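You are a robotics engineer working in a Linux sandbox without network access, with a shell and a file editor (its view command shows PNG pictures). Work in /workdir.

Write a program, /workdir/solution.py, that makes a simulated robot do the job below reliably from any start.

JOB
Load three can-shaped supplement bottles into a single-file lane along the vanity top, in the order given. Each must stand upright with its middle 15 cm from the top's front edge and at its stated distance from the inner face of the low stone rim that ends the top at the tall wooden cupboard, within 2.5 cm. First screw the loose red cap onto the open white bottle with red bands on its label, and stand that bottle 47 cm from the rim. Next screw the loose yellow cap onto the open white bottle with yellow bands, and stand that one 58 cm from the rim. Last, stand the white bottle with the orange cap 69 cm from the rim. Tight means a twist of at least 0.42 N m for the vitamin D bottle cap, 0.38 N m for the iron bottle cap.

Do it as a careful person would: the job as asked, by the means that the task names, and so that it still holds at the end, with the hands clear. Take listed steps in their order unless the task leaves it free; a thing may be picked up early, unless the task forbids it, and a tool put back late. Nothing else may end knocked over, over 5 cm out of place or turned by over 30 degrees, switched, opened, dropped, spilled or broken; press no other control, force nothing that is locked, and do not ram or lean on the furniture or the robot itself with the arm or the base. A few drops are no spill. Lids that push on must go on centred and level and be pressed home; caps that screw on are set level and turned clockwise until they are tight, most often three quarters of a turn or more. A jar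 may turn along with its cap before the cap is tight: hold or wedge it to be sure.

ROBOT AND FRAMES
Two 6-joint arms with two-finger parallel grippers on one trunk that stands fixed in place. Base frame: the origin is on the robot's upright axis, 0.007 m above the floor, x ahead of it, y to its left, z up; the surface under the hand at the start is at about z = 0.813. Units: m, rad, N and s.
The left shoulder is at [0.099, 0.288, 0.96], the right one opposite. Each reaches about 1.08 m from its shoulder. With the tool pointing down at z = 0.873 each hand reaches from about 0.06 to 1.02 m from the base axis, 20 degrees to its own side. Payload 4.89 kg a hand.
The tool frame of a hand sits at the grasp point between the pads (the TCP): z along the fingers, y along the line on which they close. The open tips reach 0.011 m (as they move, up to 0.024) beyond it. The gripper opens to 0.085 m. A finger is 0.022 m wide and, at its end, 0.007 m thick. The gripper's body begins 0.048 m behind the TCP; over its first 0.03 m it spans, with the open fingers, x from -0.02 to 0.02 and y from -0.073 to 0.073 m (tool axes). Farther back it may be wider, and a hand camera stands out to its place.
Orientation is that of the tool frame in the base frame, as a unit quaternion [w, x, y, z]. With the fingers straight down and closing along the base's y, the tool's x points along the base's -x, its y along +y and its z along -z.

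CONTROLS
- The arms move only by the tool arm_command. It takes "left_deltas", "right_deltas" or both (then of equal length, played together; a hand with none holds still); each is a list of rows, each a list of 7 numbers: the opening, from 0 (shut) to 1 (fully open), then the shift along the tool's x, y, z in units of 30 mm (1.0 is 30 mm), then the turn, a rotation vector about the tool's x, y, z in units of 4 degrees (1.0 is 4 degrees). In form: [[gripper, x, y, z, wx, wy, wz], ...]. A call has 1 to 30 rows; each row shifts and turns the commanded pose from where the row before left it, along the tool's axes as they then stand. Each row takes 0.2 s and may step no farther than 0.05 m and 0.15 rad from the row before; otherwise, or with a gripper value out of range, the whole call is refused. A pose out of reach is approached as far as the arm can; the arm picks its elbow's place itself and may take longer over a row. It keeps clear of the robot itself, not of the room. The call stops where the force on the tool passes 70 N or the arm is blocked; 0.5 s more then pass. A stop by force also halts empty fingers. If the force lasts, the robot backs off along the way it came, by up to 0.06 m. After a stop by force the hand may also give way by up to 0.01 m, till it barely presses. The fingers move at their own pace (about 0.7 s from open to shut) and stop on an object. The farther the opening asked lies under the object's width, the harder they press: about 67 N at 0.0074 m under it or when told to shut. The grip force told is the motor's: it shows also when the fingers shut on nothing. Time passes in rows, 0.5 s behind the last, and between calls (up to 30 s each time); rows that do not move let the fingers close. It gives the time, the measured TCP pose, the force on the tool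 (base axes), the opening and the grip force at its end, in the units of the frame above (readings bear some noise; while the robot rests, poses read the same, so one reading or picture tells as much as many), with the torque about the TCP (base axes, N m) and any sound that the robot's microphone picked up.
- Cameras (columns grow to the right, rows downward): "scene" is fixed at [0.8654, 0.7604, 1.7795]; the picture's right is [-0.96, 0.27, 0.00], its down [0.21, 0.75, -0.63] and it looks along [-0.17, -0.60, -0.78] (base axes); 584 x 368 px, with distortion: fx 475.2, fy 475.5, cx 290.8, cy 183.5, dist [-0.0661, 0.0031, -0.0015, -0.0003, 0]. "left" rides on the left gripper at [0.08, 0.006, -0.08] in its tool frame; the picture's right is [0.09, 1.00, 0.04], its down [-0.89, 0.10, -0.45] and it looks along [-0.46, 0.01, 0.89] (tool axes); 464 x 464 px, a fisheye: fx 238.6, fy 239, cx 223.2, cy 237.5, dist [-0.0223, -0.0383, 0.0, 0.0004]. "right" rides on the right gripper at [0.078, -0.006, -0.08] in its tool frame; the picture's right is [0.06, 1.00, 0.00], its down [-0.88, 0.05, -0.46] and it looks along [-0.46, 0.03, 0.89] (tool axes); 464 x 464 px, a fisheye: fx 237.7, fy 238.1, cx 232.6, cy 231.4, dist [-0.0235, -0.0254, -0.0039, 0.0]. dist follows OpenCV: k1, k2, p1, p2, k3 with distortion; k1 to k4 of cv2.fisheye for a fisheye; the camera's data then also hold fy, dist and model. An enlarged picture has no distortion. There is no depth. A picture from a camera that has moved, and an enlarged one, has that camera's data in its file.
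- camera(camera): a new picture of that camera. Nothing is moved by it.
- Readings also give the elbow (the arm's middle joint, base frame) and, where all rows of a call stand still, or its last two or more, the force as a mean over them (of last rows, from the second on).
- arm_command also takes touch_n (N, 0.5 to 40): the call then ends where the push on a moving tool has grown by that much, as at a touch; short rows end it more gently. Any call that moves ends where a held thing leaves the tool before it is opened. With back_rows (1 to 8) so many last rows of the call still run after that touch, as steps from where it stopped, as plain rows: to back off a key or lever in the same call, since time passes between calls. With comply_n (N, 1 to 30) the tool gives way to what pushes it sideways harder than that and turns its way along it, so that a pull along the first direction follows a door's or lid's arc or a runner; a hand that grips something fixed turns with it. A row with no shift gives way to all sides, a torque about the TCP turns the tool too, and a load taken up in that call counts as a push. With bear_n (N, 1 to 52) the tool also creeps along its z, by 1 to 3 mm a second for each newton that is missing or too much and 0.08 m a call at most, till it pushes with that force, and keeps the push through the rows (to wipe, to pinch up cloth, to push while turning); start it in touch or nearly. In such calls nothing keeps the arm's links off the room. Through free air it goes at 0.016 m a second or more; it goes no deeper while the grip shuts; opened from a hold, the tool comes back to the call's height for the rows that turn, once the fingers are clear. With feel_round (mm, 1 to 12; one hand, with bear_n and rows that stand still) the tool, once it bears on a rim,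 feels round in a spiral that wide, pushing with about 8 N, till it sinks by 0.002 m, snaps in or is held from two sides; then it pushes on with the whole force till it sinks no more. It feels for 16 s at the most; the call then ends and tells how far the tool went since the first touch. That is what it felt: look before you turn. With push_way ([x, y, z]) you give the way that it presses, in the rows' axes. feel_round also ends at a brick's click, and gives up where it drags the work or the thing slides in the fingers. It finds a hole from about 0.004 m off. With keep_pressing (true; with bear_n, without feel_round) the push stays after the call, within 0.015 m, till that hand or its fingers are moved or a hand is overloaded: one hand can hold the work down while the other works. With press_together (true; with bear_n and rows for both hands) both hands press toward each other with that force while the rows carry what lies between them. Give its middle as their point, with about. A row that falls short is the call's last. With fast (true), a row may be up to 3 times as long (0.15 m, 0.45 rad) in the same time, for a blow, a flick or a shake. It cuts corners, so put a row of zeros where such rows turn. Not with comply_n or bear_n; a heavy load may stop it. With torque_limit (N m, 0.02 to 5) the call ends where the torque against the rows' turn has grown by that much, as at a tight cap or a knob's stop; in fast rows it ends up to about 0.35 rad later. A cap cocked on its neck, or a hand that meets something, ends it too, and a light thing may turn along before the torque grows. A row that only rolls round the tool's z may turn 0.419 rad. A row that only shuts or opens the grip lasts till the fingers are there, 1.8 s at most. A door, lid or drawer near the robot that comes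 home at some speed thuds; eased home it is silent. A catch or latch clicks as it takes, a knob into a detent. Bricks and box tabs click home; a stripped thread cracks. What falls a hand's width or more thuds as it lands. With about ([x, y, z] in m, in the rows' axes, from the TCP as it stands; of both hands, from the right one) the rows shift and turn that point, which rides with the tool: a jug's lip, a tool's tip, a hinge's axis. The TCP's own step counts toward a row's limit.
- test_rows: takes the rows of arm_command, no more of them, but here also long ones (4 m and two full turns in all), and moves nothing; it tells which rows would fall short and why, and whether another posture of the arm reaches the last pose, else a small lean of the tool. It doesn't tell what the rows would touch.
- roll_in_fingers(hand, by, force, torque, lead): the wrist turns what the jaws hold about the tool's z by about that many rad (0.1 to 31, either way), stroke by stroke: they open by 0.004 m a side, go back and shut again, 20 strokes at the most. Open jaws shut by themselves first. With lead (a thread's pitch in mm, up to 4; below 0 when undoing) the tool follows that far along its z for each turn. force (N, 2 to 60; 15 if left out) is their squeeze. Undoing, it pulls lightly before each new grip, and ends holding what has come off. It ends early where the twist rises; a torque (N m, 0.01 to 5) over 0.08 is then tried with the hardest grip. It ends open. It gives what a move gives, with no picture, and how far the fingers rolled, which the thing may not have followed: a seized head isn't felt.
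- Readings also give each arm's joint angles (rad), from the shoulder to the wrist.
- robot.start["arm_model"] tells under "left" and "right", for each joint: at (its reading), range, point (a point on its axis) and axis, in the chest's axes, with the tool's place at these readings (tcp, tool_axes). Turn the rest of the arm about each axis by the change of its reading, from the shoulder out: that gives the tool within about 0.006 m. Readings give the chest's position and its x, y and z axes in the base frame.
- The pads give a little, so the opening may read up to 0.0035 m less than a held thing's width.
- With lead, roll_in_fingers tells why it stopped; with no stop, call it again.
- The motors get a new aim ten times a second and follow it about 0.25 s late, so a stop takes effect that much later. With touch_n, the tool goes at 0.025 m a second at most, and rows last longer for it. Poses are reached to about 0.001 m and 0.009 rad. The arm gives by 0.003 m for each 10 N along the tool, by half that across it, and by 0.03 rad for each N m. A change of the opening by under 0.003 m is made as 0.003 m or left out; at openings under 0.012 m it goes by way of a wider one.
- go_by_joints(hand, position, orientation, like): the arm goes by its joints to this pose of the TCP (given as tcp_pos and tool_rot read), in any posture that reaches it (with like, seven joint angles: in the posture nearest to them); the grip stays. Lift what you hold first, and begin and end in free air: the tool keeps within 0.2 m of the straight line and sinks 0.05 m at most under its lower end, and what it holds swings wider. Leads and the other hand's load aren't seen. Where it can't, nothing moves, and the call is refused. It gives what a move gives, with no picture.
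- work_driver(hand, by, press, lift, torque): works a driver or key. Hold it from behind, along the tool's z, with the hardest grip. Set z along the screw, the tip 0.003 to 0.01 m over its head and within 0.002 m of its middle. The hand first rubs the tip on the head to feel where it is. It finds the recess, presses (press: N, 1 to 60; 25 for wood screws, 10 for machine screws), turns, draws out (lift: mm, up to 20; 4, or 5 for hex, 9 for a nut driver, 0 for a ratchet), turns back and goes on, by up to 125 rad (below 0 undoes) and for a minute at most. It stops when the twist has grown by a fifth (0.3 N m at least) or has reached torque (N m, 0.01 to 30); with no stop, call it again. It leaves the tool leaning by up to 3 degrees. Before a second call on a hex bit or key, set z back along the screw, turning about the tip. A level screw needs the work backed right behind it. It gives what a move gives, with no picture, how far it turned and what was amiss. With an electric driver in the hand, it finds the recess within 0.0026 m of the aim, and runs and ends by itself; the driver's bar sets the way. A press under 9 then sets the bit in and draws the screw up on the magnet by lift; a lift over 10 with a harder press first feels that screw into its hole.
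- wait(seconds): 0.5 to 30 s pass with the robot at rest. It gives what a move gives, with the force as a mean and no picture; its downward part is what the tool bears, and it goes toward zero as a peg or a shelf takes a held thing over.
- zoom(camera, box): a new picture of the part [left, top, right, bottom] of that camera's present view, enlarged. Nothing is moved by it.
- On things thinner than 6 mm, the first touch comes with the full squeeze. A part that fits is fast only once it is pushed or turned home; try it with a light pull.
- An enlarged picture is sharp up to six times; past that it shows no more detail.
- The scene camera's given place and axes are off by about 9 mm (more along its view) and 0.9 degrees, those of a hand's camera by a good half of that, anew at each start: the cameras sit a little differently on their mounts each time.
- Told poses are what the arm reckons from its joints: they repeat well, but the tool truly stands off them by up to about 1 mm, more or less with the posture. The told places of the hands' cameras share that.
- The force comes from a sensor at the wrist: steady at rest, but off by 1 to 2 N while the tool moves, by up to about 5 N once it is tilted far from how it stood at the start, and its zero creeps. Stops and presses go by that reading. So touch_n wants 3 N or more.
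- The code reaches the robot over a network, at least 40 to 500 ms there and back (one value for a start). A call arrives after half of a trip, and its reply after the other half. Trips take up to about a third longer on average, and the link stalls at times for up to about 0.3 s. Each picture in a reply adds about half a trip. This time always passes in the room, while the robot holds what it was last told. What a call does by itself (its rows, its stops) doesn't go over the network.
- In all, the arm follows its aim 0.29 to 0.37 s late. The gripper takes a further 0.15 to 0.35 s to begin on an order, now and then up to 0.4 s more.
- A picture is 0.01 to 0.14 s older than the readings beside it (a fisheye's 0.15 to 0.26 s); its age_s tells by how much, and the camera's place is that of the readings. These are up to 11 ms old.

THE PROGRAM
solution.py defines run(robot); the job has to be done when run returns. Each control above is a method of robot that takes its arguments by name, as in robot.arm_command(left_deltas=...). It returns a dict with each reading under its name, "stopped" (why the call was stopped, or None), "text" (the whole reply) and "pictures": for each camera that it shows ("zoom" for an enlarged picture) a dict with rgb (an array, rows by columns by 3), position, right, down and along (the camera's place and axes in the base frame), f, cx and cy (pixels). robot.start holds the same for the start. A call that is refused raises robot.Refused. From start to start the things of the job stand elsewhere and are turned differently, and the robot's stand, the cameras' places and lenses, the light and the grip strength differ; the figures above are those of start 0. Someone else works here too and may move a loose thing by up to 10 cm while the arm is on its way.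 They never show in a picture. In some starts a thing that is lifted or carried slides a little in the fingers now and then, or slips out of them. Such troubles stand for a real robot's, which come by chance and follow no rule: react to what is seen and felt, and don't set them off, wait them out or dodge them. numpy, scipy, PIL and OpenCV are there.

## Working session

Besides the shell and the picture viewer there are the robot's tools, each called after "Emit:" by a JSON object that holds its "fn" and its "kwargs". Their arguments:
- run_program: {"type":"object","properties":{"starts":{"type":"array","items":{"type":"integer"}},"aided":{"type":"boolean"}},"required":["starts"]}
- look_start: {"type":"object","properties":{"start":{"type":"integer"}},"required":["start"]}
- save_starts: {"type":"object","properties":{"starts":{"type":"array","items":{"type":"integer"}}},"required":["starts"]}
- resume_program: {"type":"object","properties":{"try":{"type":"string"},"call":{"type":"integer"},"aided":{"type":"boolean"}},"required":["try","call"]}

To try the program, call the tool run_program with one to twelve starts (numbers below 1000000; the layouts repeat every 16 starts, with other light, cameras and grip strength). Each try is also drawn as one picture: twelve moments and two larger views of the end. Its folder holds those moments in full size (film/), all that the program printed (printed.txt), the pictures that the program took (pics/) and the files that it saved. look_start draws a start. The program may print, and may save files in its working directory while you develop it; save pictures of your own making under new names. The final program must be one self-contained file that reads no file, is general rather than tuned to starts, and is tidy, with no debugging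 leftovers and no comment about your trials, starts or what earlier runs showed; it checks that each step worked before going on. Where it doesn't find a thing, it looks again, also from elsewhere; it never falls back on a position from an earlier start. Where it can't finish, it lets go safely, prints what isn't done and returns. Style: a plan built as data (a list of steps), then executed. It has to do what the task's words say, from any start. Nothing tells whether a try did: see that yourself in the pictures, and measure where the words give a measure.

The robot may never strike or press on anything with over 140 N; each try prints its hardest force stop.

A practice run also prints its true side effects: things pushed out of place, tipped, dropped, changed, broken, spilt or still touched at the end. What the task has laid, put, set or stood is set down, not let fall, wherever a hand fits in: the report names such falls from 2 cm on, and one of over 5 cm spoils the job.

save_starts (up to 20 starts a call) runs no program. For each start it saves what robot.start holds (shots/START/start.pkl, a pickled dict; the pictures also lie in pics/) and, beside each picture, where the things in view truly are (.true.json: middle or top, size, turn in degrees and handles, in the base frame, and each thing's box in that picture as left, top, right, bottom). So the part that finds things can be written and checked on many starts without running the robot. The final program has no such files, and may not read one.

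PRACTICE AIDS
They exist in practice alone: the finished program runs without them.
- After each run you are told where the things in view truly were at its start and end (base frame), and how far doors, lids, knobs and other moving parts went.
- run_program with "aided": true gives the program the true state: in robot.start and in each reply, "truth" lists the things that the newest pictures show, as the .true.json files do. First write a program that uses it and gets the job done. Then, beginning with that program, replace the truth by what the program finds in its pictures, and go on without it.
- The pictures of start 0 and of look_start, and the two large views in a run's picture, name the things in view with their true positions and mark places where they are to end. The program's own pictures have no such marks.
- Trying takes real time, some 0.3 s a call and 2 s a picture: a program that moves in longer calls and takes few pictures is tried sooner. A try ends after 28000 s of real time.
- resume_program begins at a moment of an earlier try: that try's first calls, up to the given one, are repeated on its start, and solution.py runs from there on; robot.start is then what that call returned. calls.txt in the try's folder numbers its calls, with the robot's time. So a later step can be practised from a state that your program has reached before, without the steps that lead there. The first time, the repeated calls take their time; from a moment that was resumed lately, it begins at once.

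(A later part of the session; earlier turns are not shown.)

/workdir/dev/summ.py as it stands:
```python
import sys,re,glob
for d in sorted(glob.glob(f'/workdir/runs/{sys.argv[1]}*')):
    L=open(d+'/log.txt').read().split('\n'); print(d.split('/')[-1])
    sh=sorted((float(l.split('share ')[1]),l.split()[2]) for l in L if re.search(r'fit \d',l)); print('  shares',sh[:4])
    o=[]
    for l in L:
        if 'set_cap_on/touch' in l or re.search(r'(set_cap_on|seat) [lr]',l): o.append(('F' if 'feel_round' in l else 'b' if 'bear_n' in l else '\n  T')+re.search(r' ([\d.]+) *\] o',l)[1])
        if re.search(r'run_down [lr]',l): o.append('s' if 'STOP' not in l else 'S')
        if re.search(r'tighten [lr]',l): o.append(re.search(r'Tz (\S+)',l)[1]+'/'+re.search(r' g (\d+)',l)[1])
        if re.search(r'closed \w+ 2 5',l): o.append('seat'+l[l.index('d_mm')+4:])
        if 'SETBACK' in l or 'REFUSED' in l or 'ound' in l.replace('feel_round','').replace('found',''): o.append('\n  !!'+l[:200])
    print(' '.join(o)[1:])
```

```bash
cd /workdir && cat parts/70_work.py parts/80_plan.py
```

```text
# ---------------------------------------------------------------- the work

PARKING = {"left": (0.38, 0.55, 1.15), "right": (0.38, -0.40, 1.15)}
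SURVEY_HEIGHT = 1.1
# Where each hand stops to look at the top: x, y, and yaw and lean in degrees.
SURVEY = {
    "left": ((0.54, 0.13, 0, 10), (0.54, 0.28, 0, 0), (0.54, 0.43, 0, 5), (0.54, 0.58, -20, 0),
             (0.70, 0.50, 10, 0), (0.70, 0.35, 20, 5), (0.70, 0.20, 0, 0), (0.70, 0.06, -15, 15),
             (0.62, 0.40, -75, 15), (0.68, 0.55, -120, 0), (0.70, 0.42, -150, 10),
             (0.70, 0.26, -150, 0), (0.70, 0.10, -140, 0), (0.76, 0.0, -170, -25),
             (0.76, 0.16, -160, -25), (0.88, 0.30, -150, -22), (0.88, 0.16, -150, -25),
             (0.86, 0.04, -170, -25)),
    "right": ((0.54, -0.26, 0, 0), (0.54, -0.14, 0, 10), (0.54, -0.02, 10, 0),
              (0.70, -0.02, 10, 10), (0.70, -0.14, 0, 0), (0.72, -0.26, 10, 15),
              (0.62, -0.28, -85, 20), (0.70, -0.05, -80, 20), (0.58, -0.28, 80, -15),
              (0.72, -0.26, 90, -25), (0.70, -0.04, 145, 0), (0.70, -0.20, 155, 5),
              (0.78, -0.26, 155, -25), (0.78, -0.10, 170, -25), (0.85, -0.03, 175, -28),
              (0.88, -0.14, 165, -26), (0.88, -0.25, 150, -22)),
}
RIM_LOOKOUTS = ((0.80, -0.26, 1.16), (0.80, -0.16, 1.08), (0.74, -0.22, 1.12))
RIM_WINDOW = (-0.65, -1.25, 0.65, 0.0)
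FIRM = 0.006
LANE_TOLERANCE = 0.012


class Worker:
    """The robot with what it has seen and done."""

    def __init__(self, robot):
        readings = dict(robot.start)
        self.arms = [Arm(robot, name, readings) for name in ("left", "right")]
        self.room = None
        self.first_room = None
        self.frame = None
        self.heights = {}
        self.tight = set()

    def other(self, arm):
        return self.arms[arm is self.arms[0]]

    def choose(self, ways, purpose):
        ways = self.room.ranked(ways)
        if not ways:
            raise Setback(f"there is no room to {purpose}")
        return ways[0][1:]

    # ------------------------------------------------------------ looking

    def look_over(self, arm, offset):
        """Views of one arm's half of the top."""
        for other in self.arms:
            self.park(other)
        views = []
        for x, y, yaw, lean in SURVEY[arm.name]:
            arm.glide(offset + [x, y, SURVEY_HEIGHT], downward(rad(yaw), rad(lean)))
            views.append(arm.look())
        return views

    def find_frame(self, views, offset):
        """The top's front corner at the rim, and the way inward from the front edge."""
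        arm, rim_views = self.arms[1], []
        top = calibrate(views, [each.mount for each in self.arms])
        edge, inward = find_front_edge(views, TOP_GRID, top)
        for lookout in RIM_LOOKOUTS:
            arm.glide(offset + lookout, pointing(rad(-80), rad(40)))
            rim_views.append(arm.look(RIM_WINDOW))
        return find_rim(rim_views, edge, inward), inward

    def name_of(self, thing, top):
        """Yellow and orange caps look alike in some light; their bottles' heights tell them apart."""
        height, colour = thing.top[2] - top, thing.colour
        if colour == "warm":
            colour = "orange"
            if {"orange bottle", "yellow bottle"} <= self.heights.keys():
                colour = min(("orange", "yellow"), key=lambda c: abs(self.heights[f"{c} bottle"] - height))
        name = f"{colour} {'cap' if thing.is_cap else 'bottle'}"
        self.heights.setdefault(name, height)
        return name

    def survey(self, attempt):
        """Look the whole top over, from slightly different places at each attempt."""
        offset = 0.015 * (heading(2.4 * attempt) - heading(0.0))
        views = [view for arm in self.arms for view in self.look_over(arm, offset)]
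        self.frame = self.frame or self.find_frame(views, offset)
        top, things = self.frame[0][2], {}
        for thing in find_things(views, TOP_GRID, top):
            things.setdefault(self.name_of(thing, top), thing)
        self.room = Room(*self.frame, things, relief(views, TOP_GRID, top), attempt)
        self.first_room = self.first_room or self.room
        for name in sorted((self.tight | {"orange bottle"}) & (self.heights.keys() - things.keys())):
            places = self.room.new_places(self.first_room)
            lying = find_lying_bottle(views, places, top, self.heights[name])
            if lying:
                self.room = replace(self.room, things={**self.room.things, name: lying})
        self.park(self.arms[1])

    def sight(self, name, *views, free=SLIDING):
        """Make sure that a thing is still about where it was; note where exactly."""
        thing = self.room.thing(name)
        if thing.kind == "lying":
            fitted = find_lying_bottle(views, [thing.top[:2]], self.room.top, self.heights[name])
        else:
            fitted, _, share = fit_outline(views, thing, free, 0.014)
            fitted = fitted if share > 0.62 else None
        if fitted is None or apart(fitted.top, thing.top) > 0.009:
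            raise Setback(f"the {name} is not where it was")
        self.room.things[name] = fitted
        return fitted

    def view_of(self, arm, name):
        """A close view of a thing, less what the other arm may hide of it."""
        thing = self.room.thing(name)
        view = arm.look_at(thing.top, thing.footprint + 0.02)
        view.mask_balls(self.other(arm).balls, norm(thing.top - view.eye) - 0.01)
        return view

    # ------------------------------------------------------------ coming and going

    def park(self, arm):
        arm.swing(np.array(PARKING[arm.name]), downward())
        if arm.width < WIDE_OPEN:
            arm.jaws(WIDE_OPEN)

    def come_near(self, grasp):
        """Bring a hand to where it stops short of a thing to look."""
        arm, (high, near, _) = grasp.arm, grasp.way_in(self.room.top)
        arm.swing(*high, grasp.flipped)
        arm.jaws(grasp.width)
        arm.grasp = grasp
        arm.glide(*near, speed=0.1)

    def take(self, grasp, name):
        """Close a hand on a thing, watching it on the way in; give the grasp as made."""
        arm = grasp.arm
        self.come_near(grasp)
        for remaining in (0.65, 0):
            grasp = grasp.moved(self.sight(name, self.view_of(arm, name)).top)
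            arm.ease(grasp.position + remaining * grasp.back, grasp.axes)
        thing = self.sight(name, self.view_of(arm, name))
        if apart(thing.top, grasp.place) > 0.004:
            grasp = grasp.moved(thing.top)
            arm.ease(*grasp.pose)
        self.grip(arm, 2 * thing.girth)
        return grasp

    @staticmethod
    def grip(arm, width):
        """Shut the jaws firmly on something about that wide."""
        arm.jaws(width + 0.005)
        arm.jaws(width - FIRM)
        if arm.opening - arm.width < FIRM - 0.003:
            arm.jaws(arm.opening - FIRM)
        if abs(arm.opening - width) > 0.006 or not arm.holds:
            raise Setback(f"the {arm.name} hand did not get its grip")

    def withdraw(self, arm):
        """Open a hand and take it away the way it came."""
        grasp, arm.load = arm.grasp, None
        if arm.holds:
            arm.jaws(arm.opening + 0.006)
        arm.jaws(grasp.width)
        (high, _), (near, _), _ = grasp.way_in(self.room.top)
        if arm.position[2] < near[2]:
            back = arm.axes @ grasp.axes.T @ grasp.back if grasp.back[:2].any() else UP
            arm.glide(arm.position + back * (near[2] - arm.position[2]) / back[2], speed=0.08)
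        arm.glide(at_height(arm.position, high[2]))
        arm.grasp = None

    def bear(self, arm, name, way):
        """Move the thing in a hand along a way."""
        arm.load, arm.way = name, way
        stopped = arm.follow(way, speed=0.08)
        if not arm.holds:
            raise Setback(f"the {name} slipped out of the fingers")
        if stopped or norm(arm.position - way[-1][0]) > 0.01:
            raise Setback(f"the {name} was held up: {stopped or 'the hand fell short'}")

    @staticmethod
    def set_down(arm, grasp):
        """Lower a load till the top bears it, and loosen the grip."""
        arm.touch(grasp.position - 0.008 * UP, grasp.axes)
        arm.grasp, arm.load = grasp, None
        arm.jaws(arm.opening + 0.006)

    def put_back(self, arm):
        """Take a load back along its way and set it down; if that has failed, where it is."""
        way, arm.way = arm.way, []
        if way:
            detours = [norm(arm.position - start) + norm(arm.position - end) - norm(end - start)
                       for (start, _), (end, _) in zip(way, way[1:])]
            risen = at_height(arm.position, way[0][0][2]), arm.axes
            if arm.follow([risen] + way[np.argmin(detours)::-1], speed=0.08):
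                raise Setback(f"the {arm.load} could not be taken back")
        self.set_down(arm, arm.grasp.moved(arm.position - arm.grasp.offset))

    def carry(self, name, goal):
        """Move a thing to a place on the top, by way of another if no hand reaches both."""
        plan = self.room.plan_carry(self.arms, name, goal)
        if plan is None:
            self.shift([name], lambda room: room.plan_carry(self.arms, name, goal)
                       and self.room.plan_carry(self.arms, name, room.things[name].top))
            plan = self.room.plan_carry(self.arms, name, goal)
        if plan is None:
            raise Setback(f"there is no clear way to carry the {name}")
        planned, way, leave = plan
        arm, before = planned.arm, self.room.thing(name).top
        self.park(self.other(arm))
        self.take(planned, name)
        self.bear(arm, name, [(at_height(arm.position, way[0][0][2]), planned.axes)] + way[1:])
        self.set_down(arm, leave)
        self.withdraw(arm)
        self.room.things[name].top = at_height(goal, before[2])
        self.sight(name, self.view_of(arm, name))

    def shift(self, names, suits):
        """Move one of the things named, as little as will do, so that the room suits."""
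        found = self.room.least_shift(names, suits)
        if found is None:
            raise Setback(f"there is no room to work on the {names[0]}")
        self.carry(*found)

    def set_upright(self, name):
        """Roll a fallen bottle or cap upright between the finger tips, by quarter turns."""
        def suits(room):
            return any(room.rightings(self.arms, name))

        if not suits(self.room):
            self.shift([name], suits)
        turns = self.choose(self.room.rightings(self.arms, name), f"right the {name}")
        first, arm = turns[0][0], turns[0][0].arm
        self.park(self.other(arm))
        self.come_near(first)
        thing = self.sight(name, self.view_of(arm, name))
        for turn in turns:
            take, leave = (end.moved(thing.top) for end in turn)
            arm.jaws(2 * thing.girth + 0.016)
            arm.glide(take.position + 0.008 * UP, take.axes, speed=0.025, touch_n=14)
            arm.ease(*take.pose)
            arm.grasp = take
            self.grip(arm, 2 * thing.girth)
            self.bear(arm, name, [(end.position + 0.025 * UP, end.axes) for end in (take, leave)])
            self.set_down(arm, leave)
        self.withdraw(arm)

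    def fallen(self):
        return [name for name, thing in self.room.things.items() if thing.kind in ("lying", "upturned")]

    def let_go(self):
        """Put loads back where they were taken and bring both hands clear, the upper one first."""
        for arm in sorted(self.arms, key=lambda each: (not each.load, -each.position[2])):
            if arm.load and arm.holds:
                self.put_back(arm)
            if arm.grasp:
                self.withdraw(arm)

    # ------------------------------------------------------------ capping

    def plan_capping(self, name, cap_name):
        """Grasps to hold a bottle, turn its cap and take that; shift either if room is short."""
        if not any(self.room.cappings(self.arms, name)):
            self.shift([name], lambda room: any(room.cappings(self.arms, name, None, 0.012)))
        if cap_name and not any(self.room.cappings(self.arms, name, cap_name)):
            self.shift([name, cap_name],
                       lambda room: any(room.cappings(self.arms, name, cap_name, 0.012)))
        return self.choose(self.room.cappings(self.arms, name, cap_name), f"cap the {name}")

    def find_mouth(self, turn, name):
        """Measure a held bottle's top from both ends of the turning hand's stroke."""
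        arm, views = turn.arm, []
        self.come_near(turn)
        for angle in (-2 * HALF_STROKE, 0):
            arm.glide(turn.position + 0.035 * UP, turn.turned(angle).axes, speed=0.1)
            views.append(self.view_of(arm, name))
        return self.sight(name, *views, free=SIZED).top

    def rise_in_fingers(self, arm, name, offset):
        """How far a held cap has slid up between the pads from this place in tool axes."""
        cap = replace(self.room.thing(name), top=arm.position + arm.axes @ offset)
        view = arm.look_at(cap.top, cap.radius + 0.02)
        view.clear[:] = 1
        along_y_and_z = np.pad(arm.axes.T[1:], ((0, 0), (0, 5)))
        fitted, _, share = fit_outline([view], cap, along_y_and_z, 0.01)
        rise = fitted.top[2] - cap.top[2]
        if share < 0.75 or not arm.holds or not -0.004 < rise < 0.008:
            raise Setback(f"the {name} slid in the fingers")
        return rise

    def set_cap_on(self, hold, turn, take, name):
        """Fetch the cap and lower it, centred and level, till it sinks over the neck."""
        arm = turn.arm
        arm.glide(*turn.way_in(self.room.top)[0])
        take = self.take(take, name)
        cap = self.sight(name, self.view_of(arm, name))
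        offset = arm.axes.T @ (cap.top - arm.position)
        self.bear(arm, name, cap_way(hold, turn, take))
        on_neck = turn.place + cap.skirt * UP - turn.axes @ offset
        arm.ease(on_neck + 0.007 * UP, turn.axes)
        on_neck -= self.rise_in_fingers(arm, name, offset) * UP
        if not arm.touch(on_neck - 1.3 * cap.skirt * UP, turn.axes, speed=0.005):
            raise Setback(f"the {name} did not meet the neck")
        self.seat(arm, on_neck[2])
        arm.grasp, arm.load = turn, None
        return self.room.things.pop(name)

    def take_over(self, turn, name):
        """Grip a cap that is on its bottle already and seat it; give the grasp at the mouth."""
        arm, bottle = turn.arm, self.room.thing(name)
        arm.ease(*turn.pose)
        self.grip(arm, 2 * bottle.radius)
        mouth = self.room.top + self.heights[name]
        self.seat(arm, mouth + bottle.skirt + turn.offset[2])
        return replace(turn, place=at_height(arm.position, mouth))

    @staticmethod
    def seat(arm, level):
        """Press a cap down, feeling round if need be, from the level at which it meets the neck."""
        for search in ({}, {"feel_round": 3}, {"feel_round": 6}):
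            if arm.holds:
                arm.play([arm.row()] * 5, bear_n=8, **search)
            if arm.holds and level - arm.position[2] > 0.003:
                return
        raise Setback("the cap did not go over the neck")

    def wind_back(self, turn, height, width):
        """Let the cap go, turn back to the start of a stroke and grip it anew."""
        arm = turn.arm
        arm.jaws(width + 0.01)
        arm.glide(at_height(turn.position, height + 0.003), turn.axes)
        arm.ease(at_height(turn.position, height), turn.axes)
        self.grip(arm, width)

    def run_down(self, turn):
        """Turn the cap clockwise, stroke by stroke, till it resists."""
        arm, width = turn.arm, turn.arm.opening
        for _ in range(12):
            rows = [arm.row(turn=(0, 0, 2 * HALF_STROKE / 18))] * 18
            resists = arm.play(rows, bear_n=6, torque_limit=0.2)
            self.wind_back(turn, max(arm.position[2], turn.position[2]), width)
            if resists:
                return
        raise Setback("the cap turns without getting tight")

    def tighten(self, holder, turn, twist):
        """Turn on by small steps with the hardest grips; give the twist that the cap has borne."""
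        arm, height, width, held = turn.arm, turn.arm.position[2], turn.arm.opening, holder.width
        holder.jaws(0)
        arm.rest()
        zero, borne, now = arm.read("torque")[2], 0.0, 0.0
        arm.jaws(0)
        for _ in range(25):
            step = rad(np.clip(3.3 * (twist - now), 0.4, 2))
            arm.play([arm.row(turn=(0, 0, step))] + [arm.row()] * 3)
            now = arm.read("torque")[2] - zero
            borne = max(borne, now)
            if borne >= twist:
                break
        self.wind_back(turn, height, width)
        holder.jaws(held)
        return borne

    def check_seat(self, turn, name):
        """See with both cameras that a cap sits level and well down its neck."""
        arm = turn.arm
        arm.jaws(turn.width)
        arm.glide(arm.position + 0.04 * UP, turn.turned(-HALF_STROKE).axes, speed=0.08)
        views = [self.view_of(each, name) for each in self.arms]
        bottle, tilt, share = fit_outline(views, self.room.thing(name), LOOSE)
        proud = bottle.top[2] - self.room.top - self.heights[name]
        if share < 0.5 or proud > 0.45 * bottle.skirt or tilt[2, 2] < np.cos(rad(5)):
            raise Setback(f"the cap of the {name} does not sit home")
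        self.room.things[name] = bottle

    # ------------------------------------------------------------ the steps

    def screw_on(self, colour, twist):
        """Screw the cap of that colour onto its bottle, tighter than twist."""
        name = f"{colour} bottle"
        bottle = self.room.thing(name)
        cap_name = f"{colour} cap" if bottle.kind == "open" else None
        hold, turn, take = self.plan_capping(name, cap_name)
        self.park(turn.arm)
        self.take(hold, name)
        turn = replace(turn, place=self.find_mouth(turn, name))
        if cap_name:
            cap = self.set_cap_on(hold, turn, take, cap_name)
        else:
            cap, turn = bottle, self.take_over(turn, name)
        for _ in range(3):
            self.run_down(turn)
            if self.tighten(hold.arm, turn, twist + 0.2) > twist + 0.08:
                break
        else:
            raise Setback(f"the {colour} cap does not get tight")
        home = at_height(turn.place, self.room.top + self.heights[name] + 0.003)
        self.room.things[name] = replace(cap, kind="closed", top=home)
        self.check_seat(turn, name)
        self.tight.add(name)
        self.let_go()

    def is_tight(self, colour, twist):
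        bottle = self.room.things.get(f"{colour} bottle")
        return f"{colour} bottle" in self.tight and (bottle is None or bottle.kind == "closed")

    def stand(self, colour, from_rim, from_edge):
        """Stand the bottle with that cap in the lane."""
        name, goal = f"{colour} bottle", self.room.lane_place(from_rim, from_edge)
        self.room.thing(name)
        for other in set(self.room.things) - {name}:
            if apart(self.room.things[other].top, goal) < 0.075:
                self.shift([other], lambda room: apart(room.things[other].top, goal) > 0.1)
        self.carry(name, goal)

    def stands(self, colour, from_rim, from_edge):
        bottle = self.room.things.get(f"{colour} bottle")
        return (bottle is not None and bottle.kind == "closed"
                and apart(bottle.top, self.room.lane_place(from_rim, from_edge)) < LANE_TOLERANCE)

    def inspect(self):
        """Look at each bottle once more from above, and take the hands away."""
        left, right = self.arms
        self.park(left)
        for name, thing in list(self.room.things.items()):
            lookout = at_height(thing.top + 0.04 * self.room.inward, self.room.top + SAFE_HEIGHT)
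            right.swing(lookout, downward())
            self.sight(name, self.view_of(right, name))
        self.park(right)


# ---------------------------------------------------------------- the plan

@dataclass
class Step:
    """What to do, the work that does it, the check that it holds, and their arguments."""
    what: str
    work: callable
    check: callable
    given: dict


PLAN = [
    Step("screw the red cap onto the bottle with red bands",
         Worker.screw_on, Worker.is_tight, dict(colour="red", twist=0.38)),
    Step("stand that bottle 47 cm from the rim",
         Worker.stand, Worker.stands, dict(colour="red", from_rim=0.47, from_edge=0.15)),
    Step("screw the yellow cap onto the bottle with yellow bands",
         Worker.screw_on, Worker.is_tight, dict(colour="yellow", twist=0.42)),
    Step("stand that bottle 58 cm from the rim",
         Worker.stand, Worker.stands, dict(colour="yellow", from_rim=0.58, from_edge=0.15)),
    Step("stand the bottle with the orange cap 69 cm from the rim",
         Worker.stand, Worker.stands, dict(colour="orange", from_rim=0.69, from_edge=0.15)),
]
ATTEMPTS = 12


def undone_steps(worker):
    return [step for step in PLAN if not (worker.room and step.check(worker, **step.given))]


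def work_through(worker, attempt):
    """Look, then do and check each step that does not hold yet; tell whether all of them hold."""
    worker.let_go()
    worker.survey(attempt)
    if worker.fallen():
        worker.set_upright(worker.fallen()[0])
        return False
    for step in PLAN:
        if not step.check(worker, **step.given):
            step.work(worker, **step.given)
            if not step.check(worker, **step.given):
                raise Setback(f"it did not work to {step.what}")
            print(f"Done: {step.what}.")
    worker.inspect()
    return not undone_steps(worker)


def run(robot):
    """Work through the plan; after a setback, let go and begin again with a fresh look."""
    worker, troubles = Worker(robot), (Setback, robot.Refused, ValueError)
    for attempt in range(ATTEMPTS):
        try:
            if work_through(worker, attempt):
                print("All three bottles stand capped in the lane.")
                return
        except troubles as trouble:
            print(f"Setback: {trouble}.")
    try:
        worker.let_go()
    except troubles as trouble:
        print(f"The hands are not clear: {trouble}.")
    for what in [step.what for step in undone_steps(worker)] or ["the last look at the lane"]:
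        print(f"Not done: {what}.")
```

```bash
cd /workdir && sed -n 150,260p runs/018_start405/log.txt | cut -c1-190 | grep -v "tighten l" ; sed -n 305,335p runs/018_start405/calls.txt | cut -c1-250; cat dev/debug.py
```

```text
 438.9 #223 take/ease/glide l [0.5689 0.0335 0.877 ] o 0.0752 g 0.0 F [-0.5, 0.4, 0.5] Tz 0.02 {'touch_n': 6} 
 438.9 fit 18 open yellow 1 2 top [0.5689 0.0335 0.9076] d_mm [-0.  0.  0.] r 0.0188 tilt 0.0 share 1.0
 440.9 #225 take/grip/jaws l [0.5689 0.0334 0.877 ] o 0.0579 g 0.0 F [-0.1, 0.7, 0.3] Tz 0.01  
 442.6 #226 take/grip/jaws l [0.5689 0.0334 0.8771] o 0.0512 g 24.3 F [0.2, 0.6, 0.4] Tz 0.02  
 445.9 #227 shift/carry/bear l [0.6199 0.0501 0.8908] o 0.0512 g 23.7 F [-0.9, 0.1, -0.6] Tz 0.0  
 448.4 #228 carry/set_down/touch l [0.6195 0.05   0.8768] o 0.0512 g 23.7 F [-0.3, 0.3, 0.4] Tz 0.02 {'touch_n': 4} STOP the force on the tool changed by as much as was asked; the commanded 
 451.1 #230 carry/set_down/jaws l [0.6195 0.05   0.8768] o 0.0573 g 0.0 F [-0.4, 0.2, 0.1] Tz 0.02  
 452.8 #231 carry/withdraw/jaws l [0.6195 0.05   0.8768] o 0.0752 g 0.0 F [-0.5, 0.1, 0.4] Tz 0.03  
 455.6 #232 carry/withdraw/glide l [0.6195 0.05   0.9613] o 0.0752 g 0.0 F [0.2, 0.4, -0.7] Tz 0.0  
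 457.7 #233 carry/withdraw/glide l [0.6191 0.05   1.0301] o 0.0752 g 0.0 F [-0.7, 0.2, -0.4] Tz 0.0  
 457.7 fit 19 open yellow 1 2 top [0.62   0.05   0.9076] d_mm [-0.  0.  0.] r 0.0188 tilt 0.0 share 1.0
 460.8 #235 screw_on/park/swing l [0.3798 0.5499 1.15  ] o 0.0752 g 0.0 F [0.4, 0.6, -0.1] Tz 0.0  
 463.5 #237 screw_on/park/jaws l [0.38   0.5501 1.1499] o 0.0851 g 0.0 F [0.5, 0.6, -0.6] Tz 0.01  
 466.1 #238 take/come_near/swing r [0.6691 0.0015 1.0296] o 0.0851 g 0.0 F [0.7, -1.4, 0.0] Tz -0.1  
 468.7 #240 take/come_near/jaws r [0.669  0.0012 1.0297] o 0.0792 g 0.1 F [1.0, -1.4, -0.1] Tz -0.06  
 471.1 #241 take/come_near/glide r [0.6685 0.0013 0.9591] o 0.0792 g 0.0 F [0.6, -0.8, 0.1] Tz 0.0  
 471.1 fit 20 open yellow 1 2 top [0.62   0.05   0.9076] d_mm [0. 0. 0.] r 0.0188 tilt 0.0 share 1.0
 474.7 #243 take/ease/glide r [0.6523 0.0167 0.9245] o 0.0792 g 0.0 F [0.8, -0.9, 0.4] Tz 0.0 {'touch_n': 6} 
 474.7 fit 21 open yellow 1 2 top [0.62   0.05   0.9076] d_mm [ 0. -0.  0.] r 0.0188 tilt 0.0 share 1.0
 479.7 #245 take/ease/glide r [0.6228 0.0481 0.8591] o 0.0792 g 0.1 F [0.7, -0.9, 0.0] Tz -0.02 {'touch_n': 6} 
 479.7 fit 22 open yellow 1 2 top [0.62   0.0506 0.9076] d_mm [0.  0.6 0. ] r 0.0188 tilt 0.0 share 1.0
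 481.7 #247 take/grip/jaws r [0.6228 0.0481 0.8591] o 0.0573 g 0.1 F [1.0, -1.1, -0.2] Tz -0.02  
 483.5 #248 take/grip/jaws r [0.6229 0.0481 0.8592] o 0.0515 g 25.5 F [1.0, -1.1, -0.2] Tz -0.01  
 485.9 #249 find_mouth/come_near/swing l [0.6197 0.0499 1.029 ] o 0.0851 g 0.1 F [-0.2, 1.0, 0.4] Tz 0.0  
 488.6 #251 find_mouth/come_near/jaws l [0.6197 0.0501 1.0291] o 0.0664 g 0.2 F [0.0, 0.4, -0.2] Tz 0.01  
 490.5 #252 find_mouth/come_near/glide l [0.6197 0.0501 1.0185] o 0.0664 g 0.0 F [-0.7, 0.3, 0.6] Tz 0.01  
 494.8 #253 screw_on/find_mouth/glide l [0.6201 0.0499 0.9538] o 0.0664 g 0.2 F [-0.1, 0.7, 0.1] Tz 0.03  
 499.1 #255 screw_on/find_mouth/glide l [0.6201 0.0497 0.9535] o 0.0664 g 0.2 F [-0.6, 0.7, -0.3] Tz 0.01  
 499.1 fit 23 open yellow 2 4 top [0.62   0.0506 0.9076] d_mm [ 0. -0.  0.] r 0.0188 tilt 0.0 share 1.0
 501.3 #257 screw_on/set_cap_on/glide l [0.6206 0.0506 1.0298] o 0.0664 g 0.0 F [-0.2, 0.7, -0.5] Tz 0.01  
 503.4 #258 take/come_near/swing l [0.6912 0.2054 1.0298] o 0.0664 g 0.1 F [-0.7, 0.1, -0.2] Tz 0.01  
 505.7 #260 take/come_near/jaws l [0.6911 0.205  1.0298] o 0.0664 g 0.1 F [-0.8, 0.2, -0.2] Tz 0.01  
 508.4 #261 take/come_near/glide l [0.6904 0.2054 0.9423] o 0.0664 g 0.0 F [-0.6, 0.4, 0.1] Tz 0.03  
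 508.4 fit 25 cap yellow 1 2 top [0.6907 0.2054 0.8318] d_mm [0. 0. 0.] r 0.024 tilt 0.0 share 1.0
 511.5 #263 take/ease/glide l [0.6902 0.2056 0.9079] o 0.0664 g 0.0 F [-0.5, 0.5, 0.3] Tz 0.01 {'touch_n': 6} 
 511.5 fit 26 cap yellow 1 2 top [0.6907 0.2054 0.8318] d_mm [0. 0. 0.] r 0.024 tilt 0.0 share 1.0
 516.1 #265 take/ease/glide l [0.6903 0.2056 0.8429] o 0.0664 g 0.1 F [-0.6, 0.5, 0.2] Tz 0.04 {'touch_n': 6} 
 516.1 fit 27 cap yellow 1 2 top [0.6913 0.2054 0.8318] d_mm [0.7 0.  0. ] r 0.024 tilt 0.0 share 1.0
 517.9 #267 take/grip/jaws l [0.6903 0.2056 0.8419] o 0.0531 g 0.0 F [-0.7, 0.3, 0.9] Tz 0.03  
 520.4 #268 take/grip/jaws l [0.6903 0.2056 0.842 ] o 0.0472 g 25.4 F [-0.7, 1.0, 0.4] Tz 0.03  
 520.4 fit 28 cap yellow 1 2 top [0.6909 0.2047 0.8318] d_mm [-0.4 -0.7  0. ] r 0.024 tilt 0.0 share 1.0
 527.1 #270 screw_on/set_cap_on/bear l [0.6194 0.0502 0.9529] o 0.0472 g 25.1 F [-0.6, 0.7, -0.5] Tz -0.01  
 529.6 #271 set_cap_on/ease/glide l [0.6187 0.0506 0.9374] o 0.0472 g 24.9 F [-0.3, 0.5, 0.1] Tz 0.01 {'touch_n': 6} 
 529.6 fit 29 cap yellow 1 2 top [0.6197 0.051  0.9263] d_mm [-0.   0.6 -0.9] r 0.024 tilt 0.0 share 1.0
 533.5 #273 screw_on/set_cap_on/touch l [0.6192 0.05   0.9242] o 0.0472 g 25.3 F [-0.3, 0.4, 0.5] Tz 0.01 {'touch_n': 4} STOP the force on the tool changed by as much as was asked; the comma
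 536.3 #275 screw_on/set_cap_on/seat l [0.6194 0.0499 0.9241] o 0.0472 g 25.5 F [-1.7, 1.1, 6.7] Tz 0.0 {'bear_n': 8} 
 540.5 #276 work_through/screw_on/run_down l [0.6196 0.0507 0.9231] o 0.0472 g 25.1 F [-0.4, 2.7, 6.2] Tz 0.03 {'bear_n': 6, 'torque_limit': 0.2} 
 542.6 #277 run_down/wind_back/jaws l [0.6197 0.0508 0.9232] o 0.0573 g 0.0 F [-0.5, 0.5, 0.4] Tz 0.01  
 546.9 #278 run_down/wind_back/glide l [0.619  0.0506 0.9232] o 0.0573 g 0.0 F [-0.4, 0.5, -0.4] Tz -0.01  
 548.8 #279 wind_back/ease/glide l [0.62   0.0501 0.9234] o 0.0573 g 0.0 F [-0.7, 0.5, -0.2] Tz -0.01 {'touch_n': 6} 
 550.6 #280 wind_back/grip/jaws l [0.6204 0.051  0.9233] o 0.0525 g 0.0 F [-0.7, 0.4, -0.4] Tz 0.0  
 552.3 #281 wind_back/grip/jaws l [0.6204 0.0506 0.9235] o 0.0477 g 33.6 F [-0.7, -0.2, -0.2] Tz 0.01  
 556.5 #282 work_through/screw_on/run_down l [0.6201 0.0499 0.9223] o 0.0477 g 33.7 F [-2.0, 0.6, 6.3] Tz 0.04 {'bear_n': 6, 'torque_limit': 0.2} 
 558.6 #283 run_down/wind_back/jaws l [0.6199 0.0499 0.9223] o 0.0576 g 0.1 F [-0.3, 0.7, -0.4] Tz 0.0  
 562.9 #284 run_down/wind_back/glide l [0.6204 0.0509 0.9224] o 0.0576 g 0.0 F [-1.0, 0.4, -0.4] Tz 0.01  
 564.8 #285 wind_back/ease/glide l [0.6196 0.0511 0.9229] o 0.0576 g 0.0 F [-0.2, 0.4, -0.3] Tz 0.01 {'touch_n': 6} 
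 566.4 #286 wind_back/grip/jaws l [0.6195 0.051  0.9229] o 0.0528 g 0.0 F [0.0, 0.4, -0.2] Tz 0.01  
 568.7 #287 wind_back/grip/jaws l [0.6195 0.0506 0.9232] o 0.048 g 41.3 F [-0.7, 0.0, 2.0] Tz -0.01  
 573.1 #288 work_through/screw_on/run_down l [0.62   0.0504 0.922 ] o 0.048 g 41.5 F [-1.7, 0.8, 4.5] Tz 0.02 {'bear_n': 6, 'torque_limit': 0.2} 
 575.2 #289 run_down/wind_back/jaws l [0.6199 0.0504 0.922 ] o 0.0579 g 0.0 F [-0.7, 0.6, -0.5] Tz 0.0  
 579.5 #290 run_down/wind_back/glide l [0.62   0.0506 0.922 ] o 0.0579 g 0.0 F [-0.7, 0.9, -0.9] Tz 0.0  
 581.3 #291 wind_back/ease/glide l [0.62   0.0506 0.922 ] o 0.0579 g 0.1 F [-0.2, 0.8, -0.9] Tz 0.0 {'touch_n': 6} 
 582.8 #292 wind_back/grip/jaws l [0.62   0.0506 0.922 ] o 0.052 g 0.0 F [-0.2, 1.1, -1.0] Tz -0.01  
 584.7 #293 wind_back/grip/jaws l [0.62   0.0504 0.9222] o 0.0477 g 33.0 F [-0.3, 0.9, -0.5] Tz 0.01  
 587.9 #294 work_through/screw_on/run_down l [0.6198 0.0503 0.9215] o 0.0477 g 33.2 F [-0.4, 0.5, 0.5] Tz -0.2 {'bear_n': 6, 'torque_limit': 0.2} STOP the torque grew by the amount asked; th
 589.6 #295 run_down/wind_back/jaws l [0.6198 0.0503 0.9216] o 0.0576 g 0.0 F [0.0, 0.4, -0.3] Tz 0.01  
 593.1 #296 run_down/wind_back/glide l [0.6198 0.0501 0.9238] o 0.0576 g 0.2 F [-0.4, 0.7, -0.7] Tz 0.0  
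 594.9 #297 wind_back/ease/glide l [0.6204 0.0511 0.9217] o 0.0576 g 0.0 F [-0.7, 0.4, 0.0] Tz 0.02 {'touch_n': 6} 
 596.4 #298 wind_back/grip/jaws l [0.6204 0.0511 0.9217] o 0.0525 g 0.1 F [-0.3, 0.7, -0.4] Tz 0.01  
 598.3 #299 wind_back/grip/jaws l [0.6204 0.0507 0.9219] o 0.048 g 33.9 F [-0.3, 0.1, 0.2] Tz 0.13  
 599.5 #300 screw_on/tighten/jaws r [0.6229 0.0479 0.8592] o 0.0515 g 42.1 F [0.4, -1.7, -0.3] Tz -0.2  
 601.9 #302 screw_on/tighten/jaws l [0.6204 0.0508 0.922 ] o 0.048 g 42.0 F [-0.5, 0.4, -0.1] Tz 0.05  
 640.4 #328 tighten/wind_back/jaws l [0.6202 0.0507 0.9221] o 0.0576 g 0.0 F [-0.3, 0.5, -0.2] Tz 0.01  
 642.8 #329 tighten/wind_back/glide l [0.6205 0.0505 0.9245] o 0.0576 g 0.1 F [-0.4, 0.6, -0.4] Tz 0.02  
 644.7 #330 wind_back/ease/glide l [0.6192 0.0511 0.9215] o 0.0576 g 0.2 F [-0.3, 0.3, 0.1] Tz 0.01 {'touch_n': 6} 
 646.6 #331 wind_back/ease/glide l [0.6202 0.0508 0.9227] o 0.0576 g 0.1 F [-0.3, 0.6, -0.6] Tz 0.02 {'touch_n': 6} 
 648.2 #332 wind_back/grip/jaws l [0.6202 0.0508 0.9227] o 0.0528 g 0.2 F [-0.4, 0.6, -0.7] Tz 0.03  
 649.9 #333 wind_back/grip/jaws l [0.6202 0.0507 0.9229] o 0.048 g 33.1 F [-0.1, 0.3, -0.3] Tz 0.01  
 651.2 #334 screw_on/tighten/jaws r [0.6231 0.0483 0.8593] o 0.0499 g 22.2 F [0.6, -1.4, 0.0] Tz -0.05  
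 653.0 #335 screw_on/check_seat/jaws l [0.6202 0.0507 0.9229] o 0.0659 g 0.0 F [-0.4, 0.5, -0.8] Tz 0.02  
 656.1 #336 screw_on/check_seat/glide l [0.6202 0.0505 0.9622] o 0.0659 g 0.2 F [-0.6, 0.7, -0.9] Tz -0.01  
 656.1 fit 30 closed yellow 2 5 top [0.6206 0.0508 0.9107] d_mm [0.6 0.3 0.1] r 0.024 tilt 1.8 share 1.0
 657.6 #339 let_go/withdraw/jaws l [0.6202 0.0505 0.9622] o 0.0659 g 0.1 F [-0.2, 0.6, -0.8] Tz -0.01  
 660.1 #340 let_go/withdraw/glide l [0.6203 0.0502 1.0187] o 0.0659 g 0.1 F [-0.1, 0.3, -0.9] Tz -0.01  
 661.9 #341 let_go/withdraw/glide l [0.6205 0.0504 1.029 ] o 0.0659 g 0.1 F [-0.2, 0.1, -1.0] Tz -0.01  
 663.6 #342 let_go/withdraw/jaws r [0.6231 0.0483 0.8594] o 0.0557 g 0.0 F [0.7, -1.5, -0.2] Tz -0.07  
305 606.3 s arm_command
306 607.8 s arm_command
307 609.2 s arm_command
308 610.7 s arm_command
309 612.1 s arm_command
310 613.6 s arm_command
311 615.1 s arm_command
312 616.5 s arm_command
313 618.0 s arm_command
314 619.5 s arm_command
315 620.9 s arm_command
316 622.4 s arm_command
317 623.8 s arm_command
318 625.3 s arm_command
319 626.8 s arm_command
320 628.2 s arm_command
321 629.7 s arm_command
322 631.2 s arm_command
323 632.6 s arm_command
324 634.1 s arm_command
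325 635.6 s arm_command
326 637.0 s arm_command
327 638.5 s arm_command
328 640.4 s arm_command
329 642.8 s arm_command
330 644.7 s arm_command
331 646.6 s arm_command
332 648.2 s arm_command
333 649.9 s arm_command
334 651.2 s arm_command
335 653.0 s arm_command

# ======== development hooks ========
import pickle, os, traceback
_L=open('log.txt','w'); _n=[0]; _R={}
def log(*a):
    print('%6.1f'%_R.get('t',0),*[np.round(x,4) if isinstance(x,(np.ndarray,float,np.floating)) else x for x in a],file=_L,flush=True)
np.set_printoptions(suppress=True,linewidth=220)
_fit=fit_outline
def fit_outline(views,thing,free,*a,**k):
    r=_fit(views,thing,free,*a,**k)
    log('fit',_n[0] if len(views)<4 else '',thing.kind,thing.colour,len(views),len(free),'top',r[0].top,'d_mm',np.round((r[0].top-thing.top)*1000,1),'r',r[0].radius,'tilt',round(float(np.degrees(np.arccos(min(1,r[1][2,2])))),1),'share',round(r[2],2))
    if len(views)<4:
        for v in views:
            im=np.ascontiguousarray(v.rgb[...,::-1].astype(np.uint8)); im[v.clear==0]//=2
            for p in v.pixels(r[0].top+outline(v,r[0],r[1])[0]): cv2.circle(im,(int(round(np.clip(p[0],-9,999))),int(round(np.clip(p[1],-9,999)))),1,(0,255,0),-1)
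            cv2.imwrite('f%03d.jpg'%_n[0],im); _n[0]+=1
        pickle.dump(([_pack(v) for v in views],thing.__dict__,free),open('f%03d.pkl'%(_n[0]-len(views)),'wb'))
    return r
def _pack(v): return dict(rgb=v.rgb.astype(np.uint8),told_eye=v.told_eye,told_axes=v.told_axes,lens=v.lens,hand=v.hand,mount=(v.mount.shift,v.mount.turn))
_ft=find_things; _s=[0]
def find_things(views,grid,top,*a):
    pickle.dump(([_pack(v) for v in views],top),open('survey%d.pkl'%_s[0],'wb')); _s[0]+=1
    return _ft(views,grid,top,*a)
_pi=Room.__post_init__
def _post(self):
    pickle.dump((self.corner,self.inward,{k:t.__dict__ for k,t in self.things.items()},self.clutter.astype(np.float32)),open('room%d.pkl'%(_s[0]-1),'wb')); _pi(self)
    log('ROOM',self.corner,np.degrees(bearing(self.inward)),{k:(t.kind,np.round(t.top,3).tolist()) for k,t in self.things.items()},'goals',*[np.round(self.lane_place(d,.15)[:2],3) for d in(.47,.58,.69)])
Room.__post_init__=_post
class _Spy:
    def __init__(s,r): s.r=r; s.start=r.start; s.Refused=r.Refused; s.n=0
    def __getattr__(s,k):
        def f(**kw):
            s.n+=1
            try: rep=getattr(s.r,k)(**kw)
            except s.Refused as e: log('REFUSED',k,e); raise
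            _R['t']=rep.get('time_s',_R.get('t',0))
            st=[x.name for x in traceback.extract_stack() if x.name not in('f','play','follow','run','_run_code','_run_module_as_main','<module>','_run')][-3:]
            if k in('arm_command','go_by_joints') and ('look_over' not in st or rep['stopped']):
                h=kw.get('hand') or ('left' if 'left_deltas' in kw else 'right'); o={a:b for a,b in kw.items() if a not in('left_deltas','right_deltas','hand','position','orientation','like')}
                snd=[l for l in rep['text'].split('\n') if 'sound' in l.lower() or 'heard' in l.lower() or 'felt' in l.lower()]
                log('#%d'%s.n,'/'.join(st),h[0],np.array(rep[h+'_tcp_pos']),'o',rep[h+'_opening'],'g',rep[h+'_grasp_force'],'F',rep[h+'_ft_force'],'Tz',rep[h+'_torque'][2],o or '',('STOP '+rep['stopped'].split('): ')[-1]) if rep['stopped'] else '',*snd)
            return rep
        return f
_si=Setback.__init__
def _init(self,*a): _si(self,*a); log('SETBACK',*a)
Setback.__init__=_init
_run=run
ATTEMPTS=8
def run(robot):
    _run(_Spy(robot))
```

```bash
cd /workdir && grep -il "crack" runs/*/calls.txt runs/*/log.txt runs/*/printed.txt 2>/dev/null | head; grep -ih "sound\|click\|thud" runs/018*/log.txt | cut -c1-260 | head; for r in 012 013 014 015 016 017; do python dev/summ.py $r 2>/dev/null | grep -v shares | cut -c1-330; done | head -120
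```

```text
012_start15
  T0.9269 b0.9269 F0.9213 s s s S 0.09/41 0.07/41 0.44/41 0.51/41 0.65/41 seat [-0.1  1.1 -0.3] r 0.0219 tilt 0.2 share 0.9 
  T0.9284 b0.9283 s s s s s S 0.06/40 0.06/40 0.47/41 0.6/41 0.69/41 seat [ 1.6  0.8 -0.4] r 0.0241 tilt 0.3 share 1.0
012_start3
  T0.917 b0.9167 F0.9111 s s s S 0.5/55 0.5/55 0.65/54 seat [ 0.2  0.1 -0.2] r 0.0218 tilt 3.3 share 0.89 
  T0.9184 b0.9183 s s s S 0.47/61 0.61/61 0.61/61 0.74/61 seat [ 0.  -0.1 -0.8] r 0.024 tilt 1.5 share 1.0
012_start4
  T0.9345 b0.9303 s s s S 0.06/48 0.11/49 0.58/48 0.69/48 seat [-0.6 -0.3 -0.5] r 0.0214 tilt 1.8 share 0.97 
  T0.9417 b0.9415 F0.9358 s s s S 0.17/48 0.56/48 0.67/48 seat [0.3 1.2 0.7] r 0.0239 tilt 2.5 share 0.87
012_start6
  T0.9241 b0.9185 s s s S 0.07/78 0.05/77 0.06/77 0.06/78 0.05/78 0.41/77 0.45/78 0.47/77 0.57/78 seat [-0.  -0.8 -0. ] r 0.0218 tilt 0.6 share 0.95 
  T0.9321 b0.9262 s s s S 0.05/77 0.34/78 0.57/78 0.69/78 seat [ 0.3 -0.4  0.1] r 0.024 tilt 0.3 share 0.98
012_start7
  T0.9243 b0.9241 F0.9184 s s s S 0.21/58 0.2/58 0.22/58 0.28/57 0.52/58 0.65/58 seat [ 0.2 -0.3  0.4] r 0.0217 tilt 1.1 share 0.94 
  T0.9247 b0.9246 s s s S 0.23/58 0.21/57 0.23/57 0.22/58 0.58/58 0.58/59 0.77/58 seat [ 0.3 -0.3  0.3] r 0.0239 tilt 0.6 share 0.99
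012_start8
  T0.9114 b0.9113 s s s S 0.42/91 0.48/91 0.64/91 seat [ 0.4 -0.4 -0.3] r 0.0218 tilt 2.2 share 0.89 
  T0.9181 b0.918 s s s S 0.42/93 0.57/93 0.67/93 seat [ 0.4 -0.1  0.2] r 0.0241 tilt 2.4 share 0.89
013_start11
  T0.9262 b0.9203 s s s S 0.47/62 0.52/62 0.67/62 seat [ 0.  -0.8 -0.3] r 0.0218 tilt 0.7 share 1.0 
  T0.9276 b0.9275 s s s S 0.05/62 0.06/61 0.44/62 0.53/61 0.52/62 0.49/62 0.47/62 0.45/62 0.39/62 0.34/62 0.15/62 0.11/62 0.28/62 0.53/62 0.52/62 0.61/62 0.67/62 seat [ 0.5 -1.4 -0.5] r 0.024 tilt 1.1 share 0.95
013_start13

013_start160
  T0.9106 b0.9106 s s s S 0.19/80 0.47/79 0.51/80 0.66/80 seat [ 0.  -1.7 -0.5] r 0.0218 tilt 0.7 share 0.93 
  T0.924 b0.9238 F0.9184 s s s S 0.43/80 0.62/80 0.74/80 seat [ 0.3 -0.9 -0.2] r 0.0239 tilt 0.8 share 0.97
013_start162
  T0.9146 b0.9145 s s s S 0.12/39 0.48/40 0.51/39 0.66/39 seat [0.6 0.2 1.1] r 0.0219 tilt 1.3 share 0.95 
  T0.921 b0.9209 s s s S 0.04/39 0.04/39 0.45/40 0.43/39 0.54/40 0.53/39 0.48/39 0.5/40 0.49/40 0.47/40 0.44/39 0.35/39 0.34/39 0.31/40 0.37/39 0.39/40 0.48/39 0.6/39 0.66/40 seat [ 0.7 -0.4  0.7] r 0.024 tilt 1.2 share 0.99
013_start170

013_start171
  T0.9268 b0.9266 F0.9213 s s s S 0.21/75 0.22/75 0.23/75 0.2/76 0.26/76 0.25/76 0.22/76 0.23/75 0.24/75 0.42/76 0.52/76 0.66/75 seat [-0.4 -1.5 -0.6] r 0.022 tilt 1.6 share 0.95 
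  T0.9338 b0.9335 F0.9282 s s s S 0.49/76 0.52/77 0.66/76 seat [-0.1 -1.1 -0.2] r 0.0241 tilt 1.5 share 0.97
013_start172
  T0.9168 b0.9167 s s s S 0.07/41 0.4/41 0.48/42 0.66/42 seat [-0.1 -0.4 -0.3] r 0.0218 tilt 0.8 share 0.97 
  T0.9295 b0.9294 F0.9236 s s s S 0.5/40 0.65/41 0.66/40 seat [ 0.1 -0.4 -0.1] r 0.024 tilt 1.1 share 0.98
013_start173
  T0.9092 b0.9091 s s s S 0.36/58 0.56/57 0.68/58 seat [ 0.2 -0.2 -0.3] r 0.0218 tilt 0.3 share 0.97 
  T0.9167 b0.9166 s s s S 0.28/58 0.52/58 0.53/58 0.67/58 seat [ 0.1 -0.7  0. ] r 0.024 tilt 0.6 share 0.98
013_start174

013_start2
  T0.9144 b0.9143 s s s S 0.49/61 0.52/61 0.67/60 seat [ 0.1 -0.8 -0.1] r 0.0219 tilt 0.4 share 0.93 
  T0.9217 b0.9216 s s s S 0.08/61 0.56/60 0.56/61 0.68/61 seat [ 0.6 -0.7 -0.1] r 0.0241 tilt 0.5 share 0.99
014_start162

014_start172

014_start4
  !! 198.2 SETBACK the right hand was held up: stopped in row 15 (right hand): the force on the tool changed by as much as was asked; the commanded pose now lies on the row's line, as far along as the too
015_start18
  !! 261.1 SETBACK the red cap slipped out of the fingers 
  !! 433.1 SETBACK the red cap was not found 
  !! 577.5 SETBACK the red cap was not found 
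  !! 724.4 SETBACK the red cap was not found 
  !! 870.2 SETBACK the red cap was not found 
  !!1014.4 SETBACK the red cap was not found
015_start19
  !! 241.4 SETBACK the red cap slipped out of the fingers 
  !! 399.6 SETBACK the red cap was not found 
  !! 531.9 SETBACK the red cap was not found 
  !! 666.4 SETBACK the red cap was not found 
  !! 799.9 SETBACK the red cap was not found 
  !! 934.1 SETBACK the red cap was not found
015_start20
  !! 230.4 SETBACK the red cap slipped out of the fingers 
  T0.9284 b0.9283 s s s S 0.46/74 0.52/74 0.67/75 seat [-0.7  0.1 -0.6] r 0.0218 tilt 0.2 share 1.0 
  !! 732.0 SETBACK the yellow cap is not where it was 
  T0.9356 b0.9355 s s s S 0.23/85 0.23/86 0.24/86 0.23/86 0.23/85 0.31/86 0.56/86 0.55/85 0.68/85 seat [-0.3 -0.9 -0.1] r 0.0238 tilt 0.5 share 1.0 
  !!1194.2 SETBACK the orange bottle slipped out of the fingers
015_start22
  !! 374.8 SETBACK the red cap was not found 
  !! 507.8 SETBACK the red cap was not found 
  !! 642.0 SETBACK the red cap was not found 
  !! 776.4 SETBACK the red cap was not found 
  !! 911.1 SETBACK the red cap was not found
015_start24
  !! 279.7 SETBACK the red cap slid in the fingers 
  T0.9173 b0.9109 s s s S 0.05/34 0.05/35 0.39/34 0.53/35 0.66/35 seat [ 0.6 -1.7  0.3] r 0.022 tilt 0.1 share 1.0 
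  !! 820.3 SETBACK laid 
  !! 966.7 SETBACK the red bottle is not where it was 
  !!1118.8 SETBACK the red bottle is not where it was 
  !!1271.7 SETBACK the red bottle is not where it was
015_start28
  T0.9257 b0.9254 F0.9195 s s s s S 0.17/41 0.52/41 0.66/42 seat [-0.2 -1.  -0.8] r 0.0218 tilt 0.5 share 1.0 
  T0.9344 b0.9341 F0.9267 F0.9264 s s s s S 0.04/41 0.28/41 0.52/41 0.66/41 seat [ 0.6  2.6 -0.6] r 0.024 tilt 1.0 share 1.0
016_start18
  !! 259.5 SETBACK the red cap slipped out of the fingers 
  !! 447.0 SETBACK the red cap is not where it was 
  !! 693.2 SETBACK the left hand was held up: stopped in row 2 (left hand): the force on the tool changed by as much as was asked; the commanded pose now lies on the row's line, as far along as the tool g 
  T0.9204 b0.9202 F0.9143 s s s S 0.36/38 0.56/38 seat [0.3 0.5 0.9] r 0.0215 tilt 4.2 share 1.0 
  !!1424.3 SETBACK the yellow cap is not where it was 
  T0.9275 b0.9272 F0.9217 s s s S 0.56/39 0.55/39 0.68/38 seat [0.2 0.6 1.4] r 0.0237 tilt 3.2 share 1.0 
  !!1839.7 SETBACK the yellow bottle slipped out of the fingers
016_start19
  !! 242.7 SETBACK the red cap slipped out of the fingers 
  !! 460.6 SETBACK the red cap is not where it was 
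  !! 682.1 SETBACK the red cap is not where it was 
  !! 902.8 SETBACK the red cap is not where it was 
  !!1122.4 SETBACK the red cap is not where it was 
  T0.9167 b0.9166 F0.9111 s s s S 0.02/83 0.17/84 0.53/83 0.66/84 seat [ 0.1 -0.7 -0.3] r 0.0218 tilt 0.3 share 0.91 
  !!1531.2 SETBACK the yellow bottle is not where it was 
  T0.9243 b0.9183 s s s S 0.28/83 0.52/83 0.65/83 seat [ 0.4 -0.9 -0.2] r 0.024 tilt 0.6 share 1.0
016_start21
  T0.923 b0.9228 F0.9172 s s s S 0.31/41 0.52/40 0.66/41 seat [-0.3 -0.7  0.5] r 0.0217 tilt 1.0 share 0.9 
  !! 462.0 SETBACK the yellow cap slipped out of the fingers 
  !! 615.3 SETBACK the yellow cap was not found 
  !! 743.3 SETBACK the yellow cap was not found 
  !! 873.8 SETBACK the yellow cap was not found 
  !!1001.9 SETBACK the yellow cap was not found 
  !!1130.5 SETBACK the yellow cap was not found 
  !!1256.0 SETBACK the yellow cap was not found 
  !!1380.8 SETBACK the yellow cap was not found
016_start23
  T0.9173 b0.9172 s s s S 0.26/94 0.27/94 0.28/94 0.31/94 0.32/94 0.35/94 0.36/94 0.36/94 0.37/94 0.39/94 0.39/94 0.39/94 0.42/94 0.42/94 0.42/94 0.41/94 0.41/94 0.44/94 0.43/94 0.44/94 0.44/94 0.44/94 0.44/94 0.43/94 0.44/93 S 0.57/93 0.58/93 0.7/94 seat [ 0.3 -0.7 -0.2] r 0.0218 tilt 2.0 share 0.92 
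  !! 589.1 SETBACK the yellow cap slipped out of the fingers 
  T0.9248 b0.9246 s s s S 0.27/94 0.27/94 0.31/94 0.32/94 0.35/94 0.37/94 0.38/94 0.4/94 0.41/94 0.42/94 0.44/94 0.43/94 0.46/94 0.46/94 0.46/94 0.47/93 0.46/94 0.48/94 0.48/94 0.48/94 0.47/93 0.47/94 0.46/94 0.47/94 0.47/94 S 0.48/93 0.62/94 0.62/93 0.76/93 seat [ 0.1 -0.4 -0.4] r 0.024 tilt 2.0 share 1.0 
  !!1089.6 SETBACK laid 
  !!1410.6 SETBACK the yellow bottle was not found 
```

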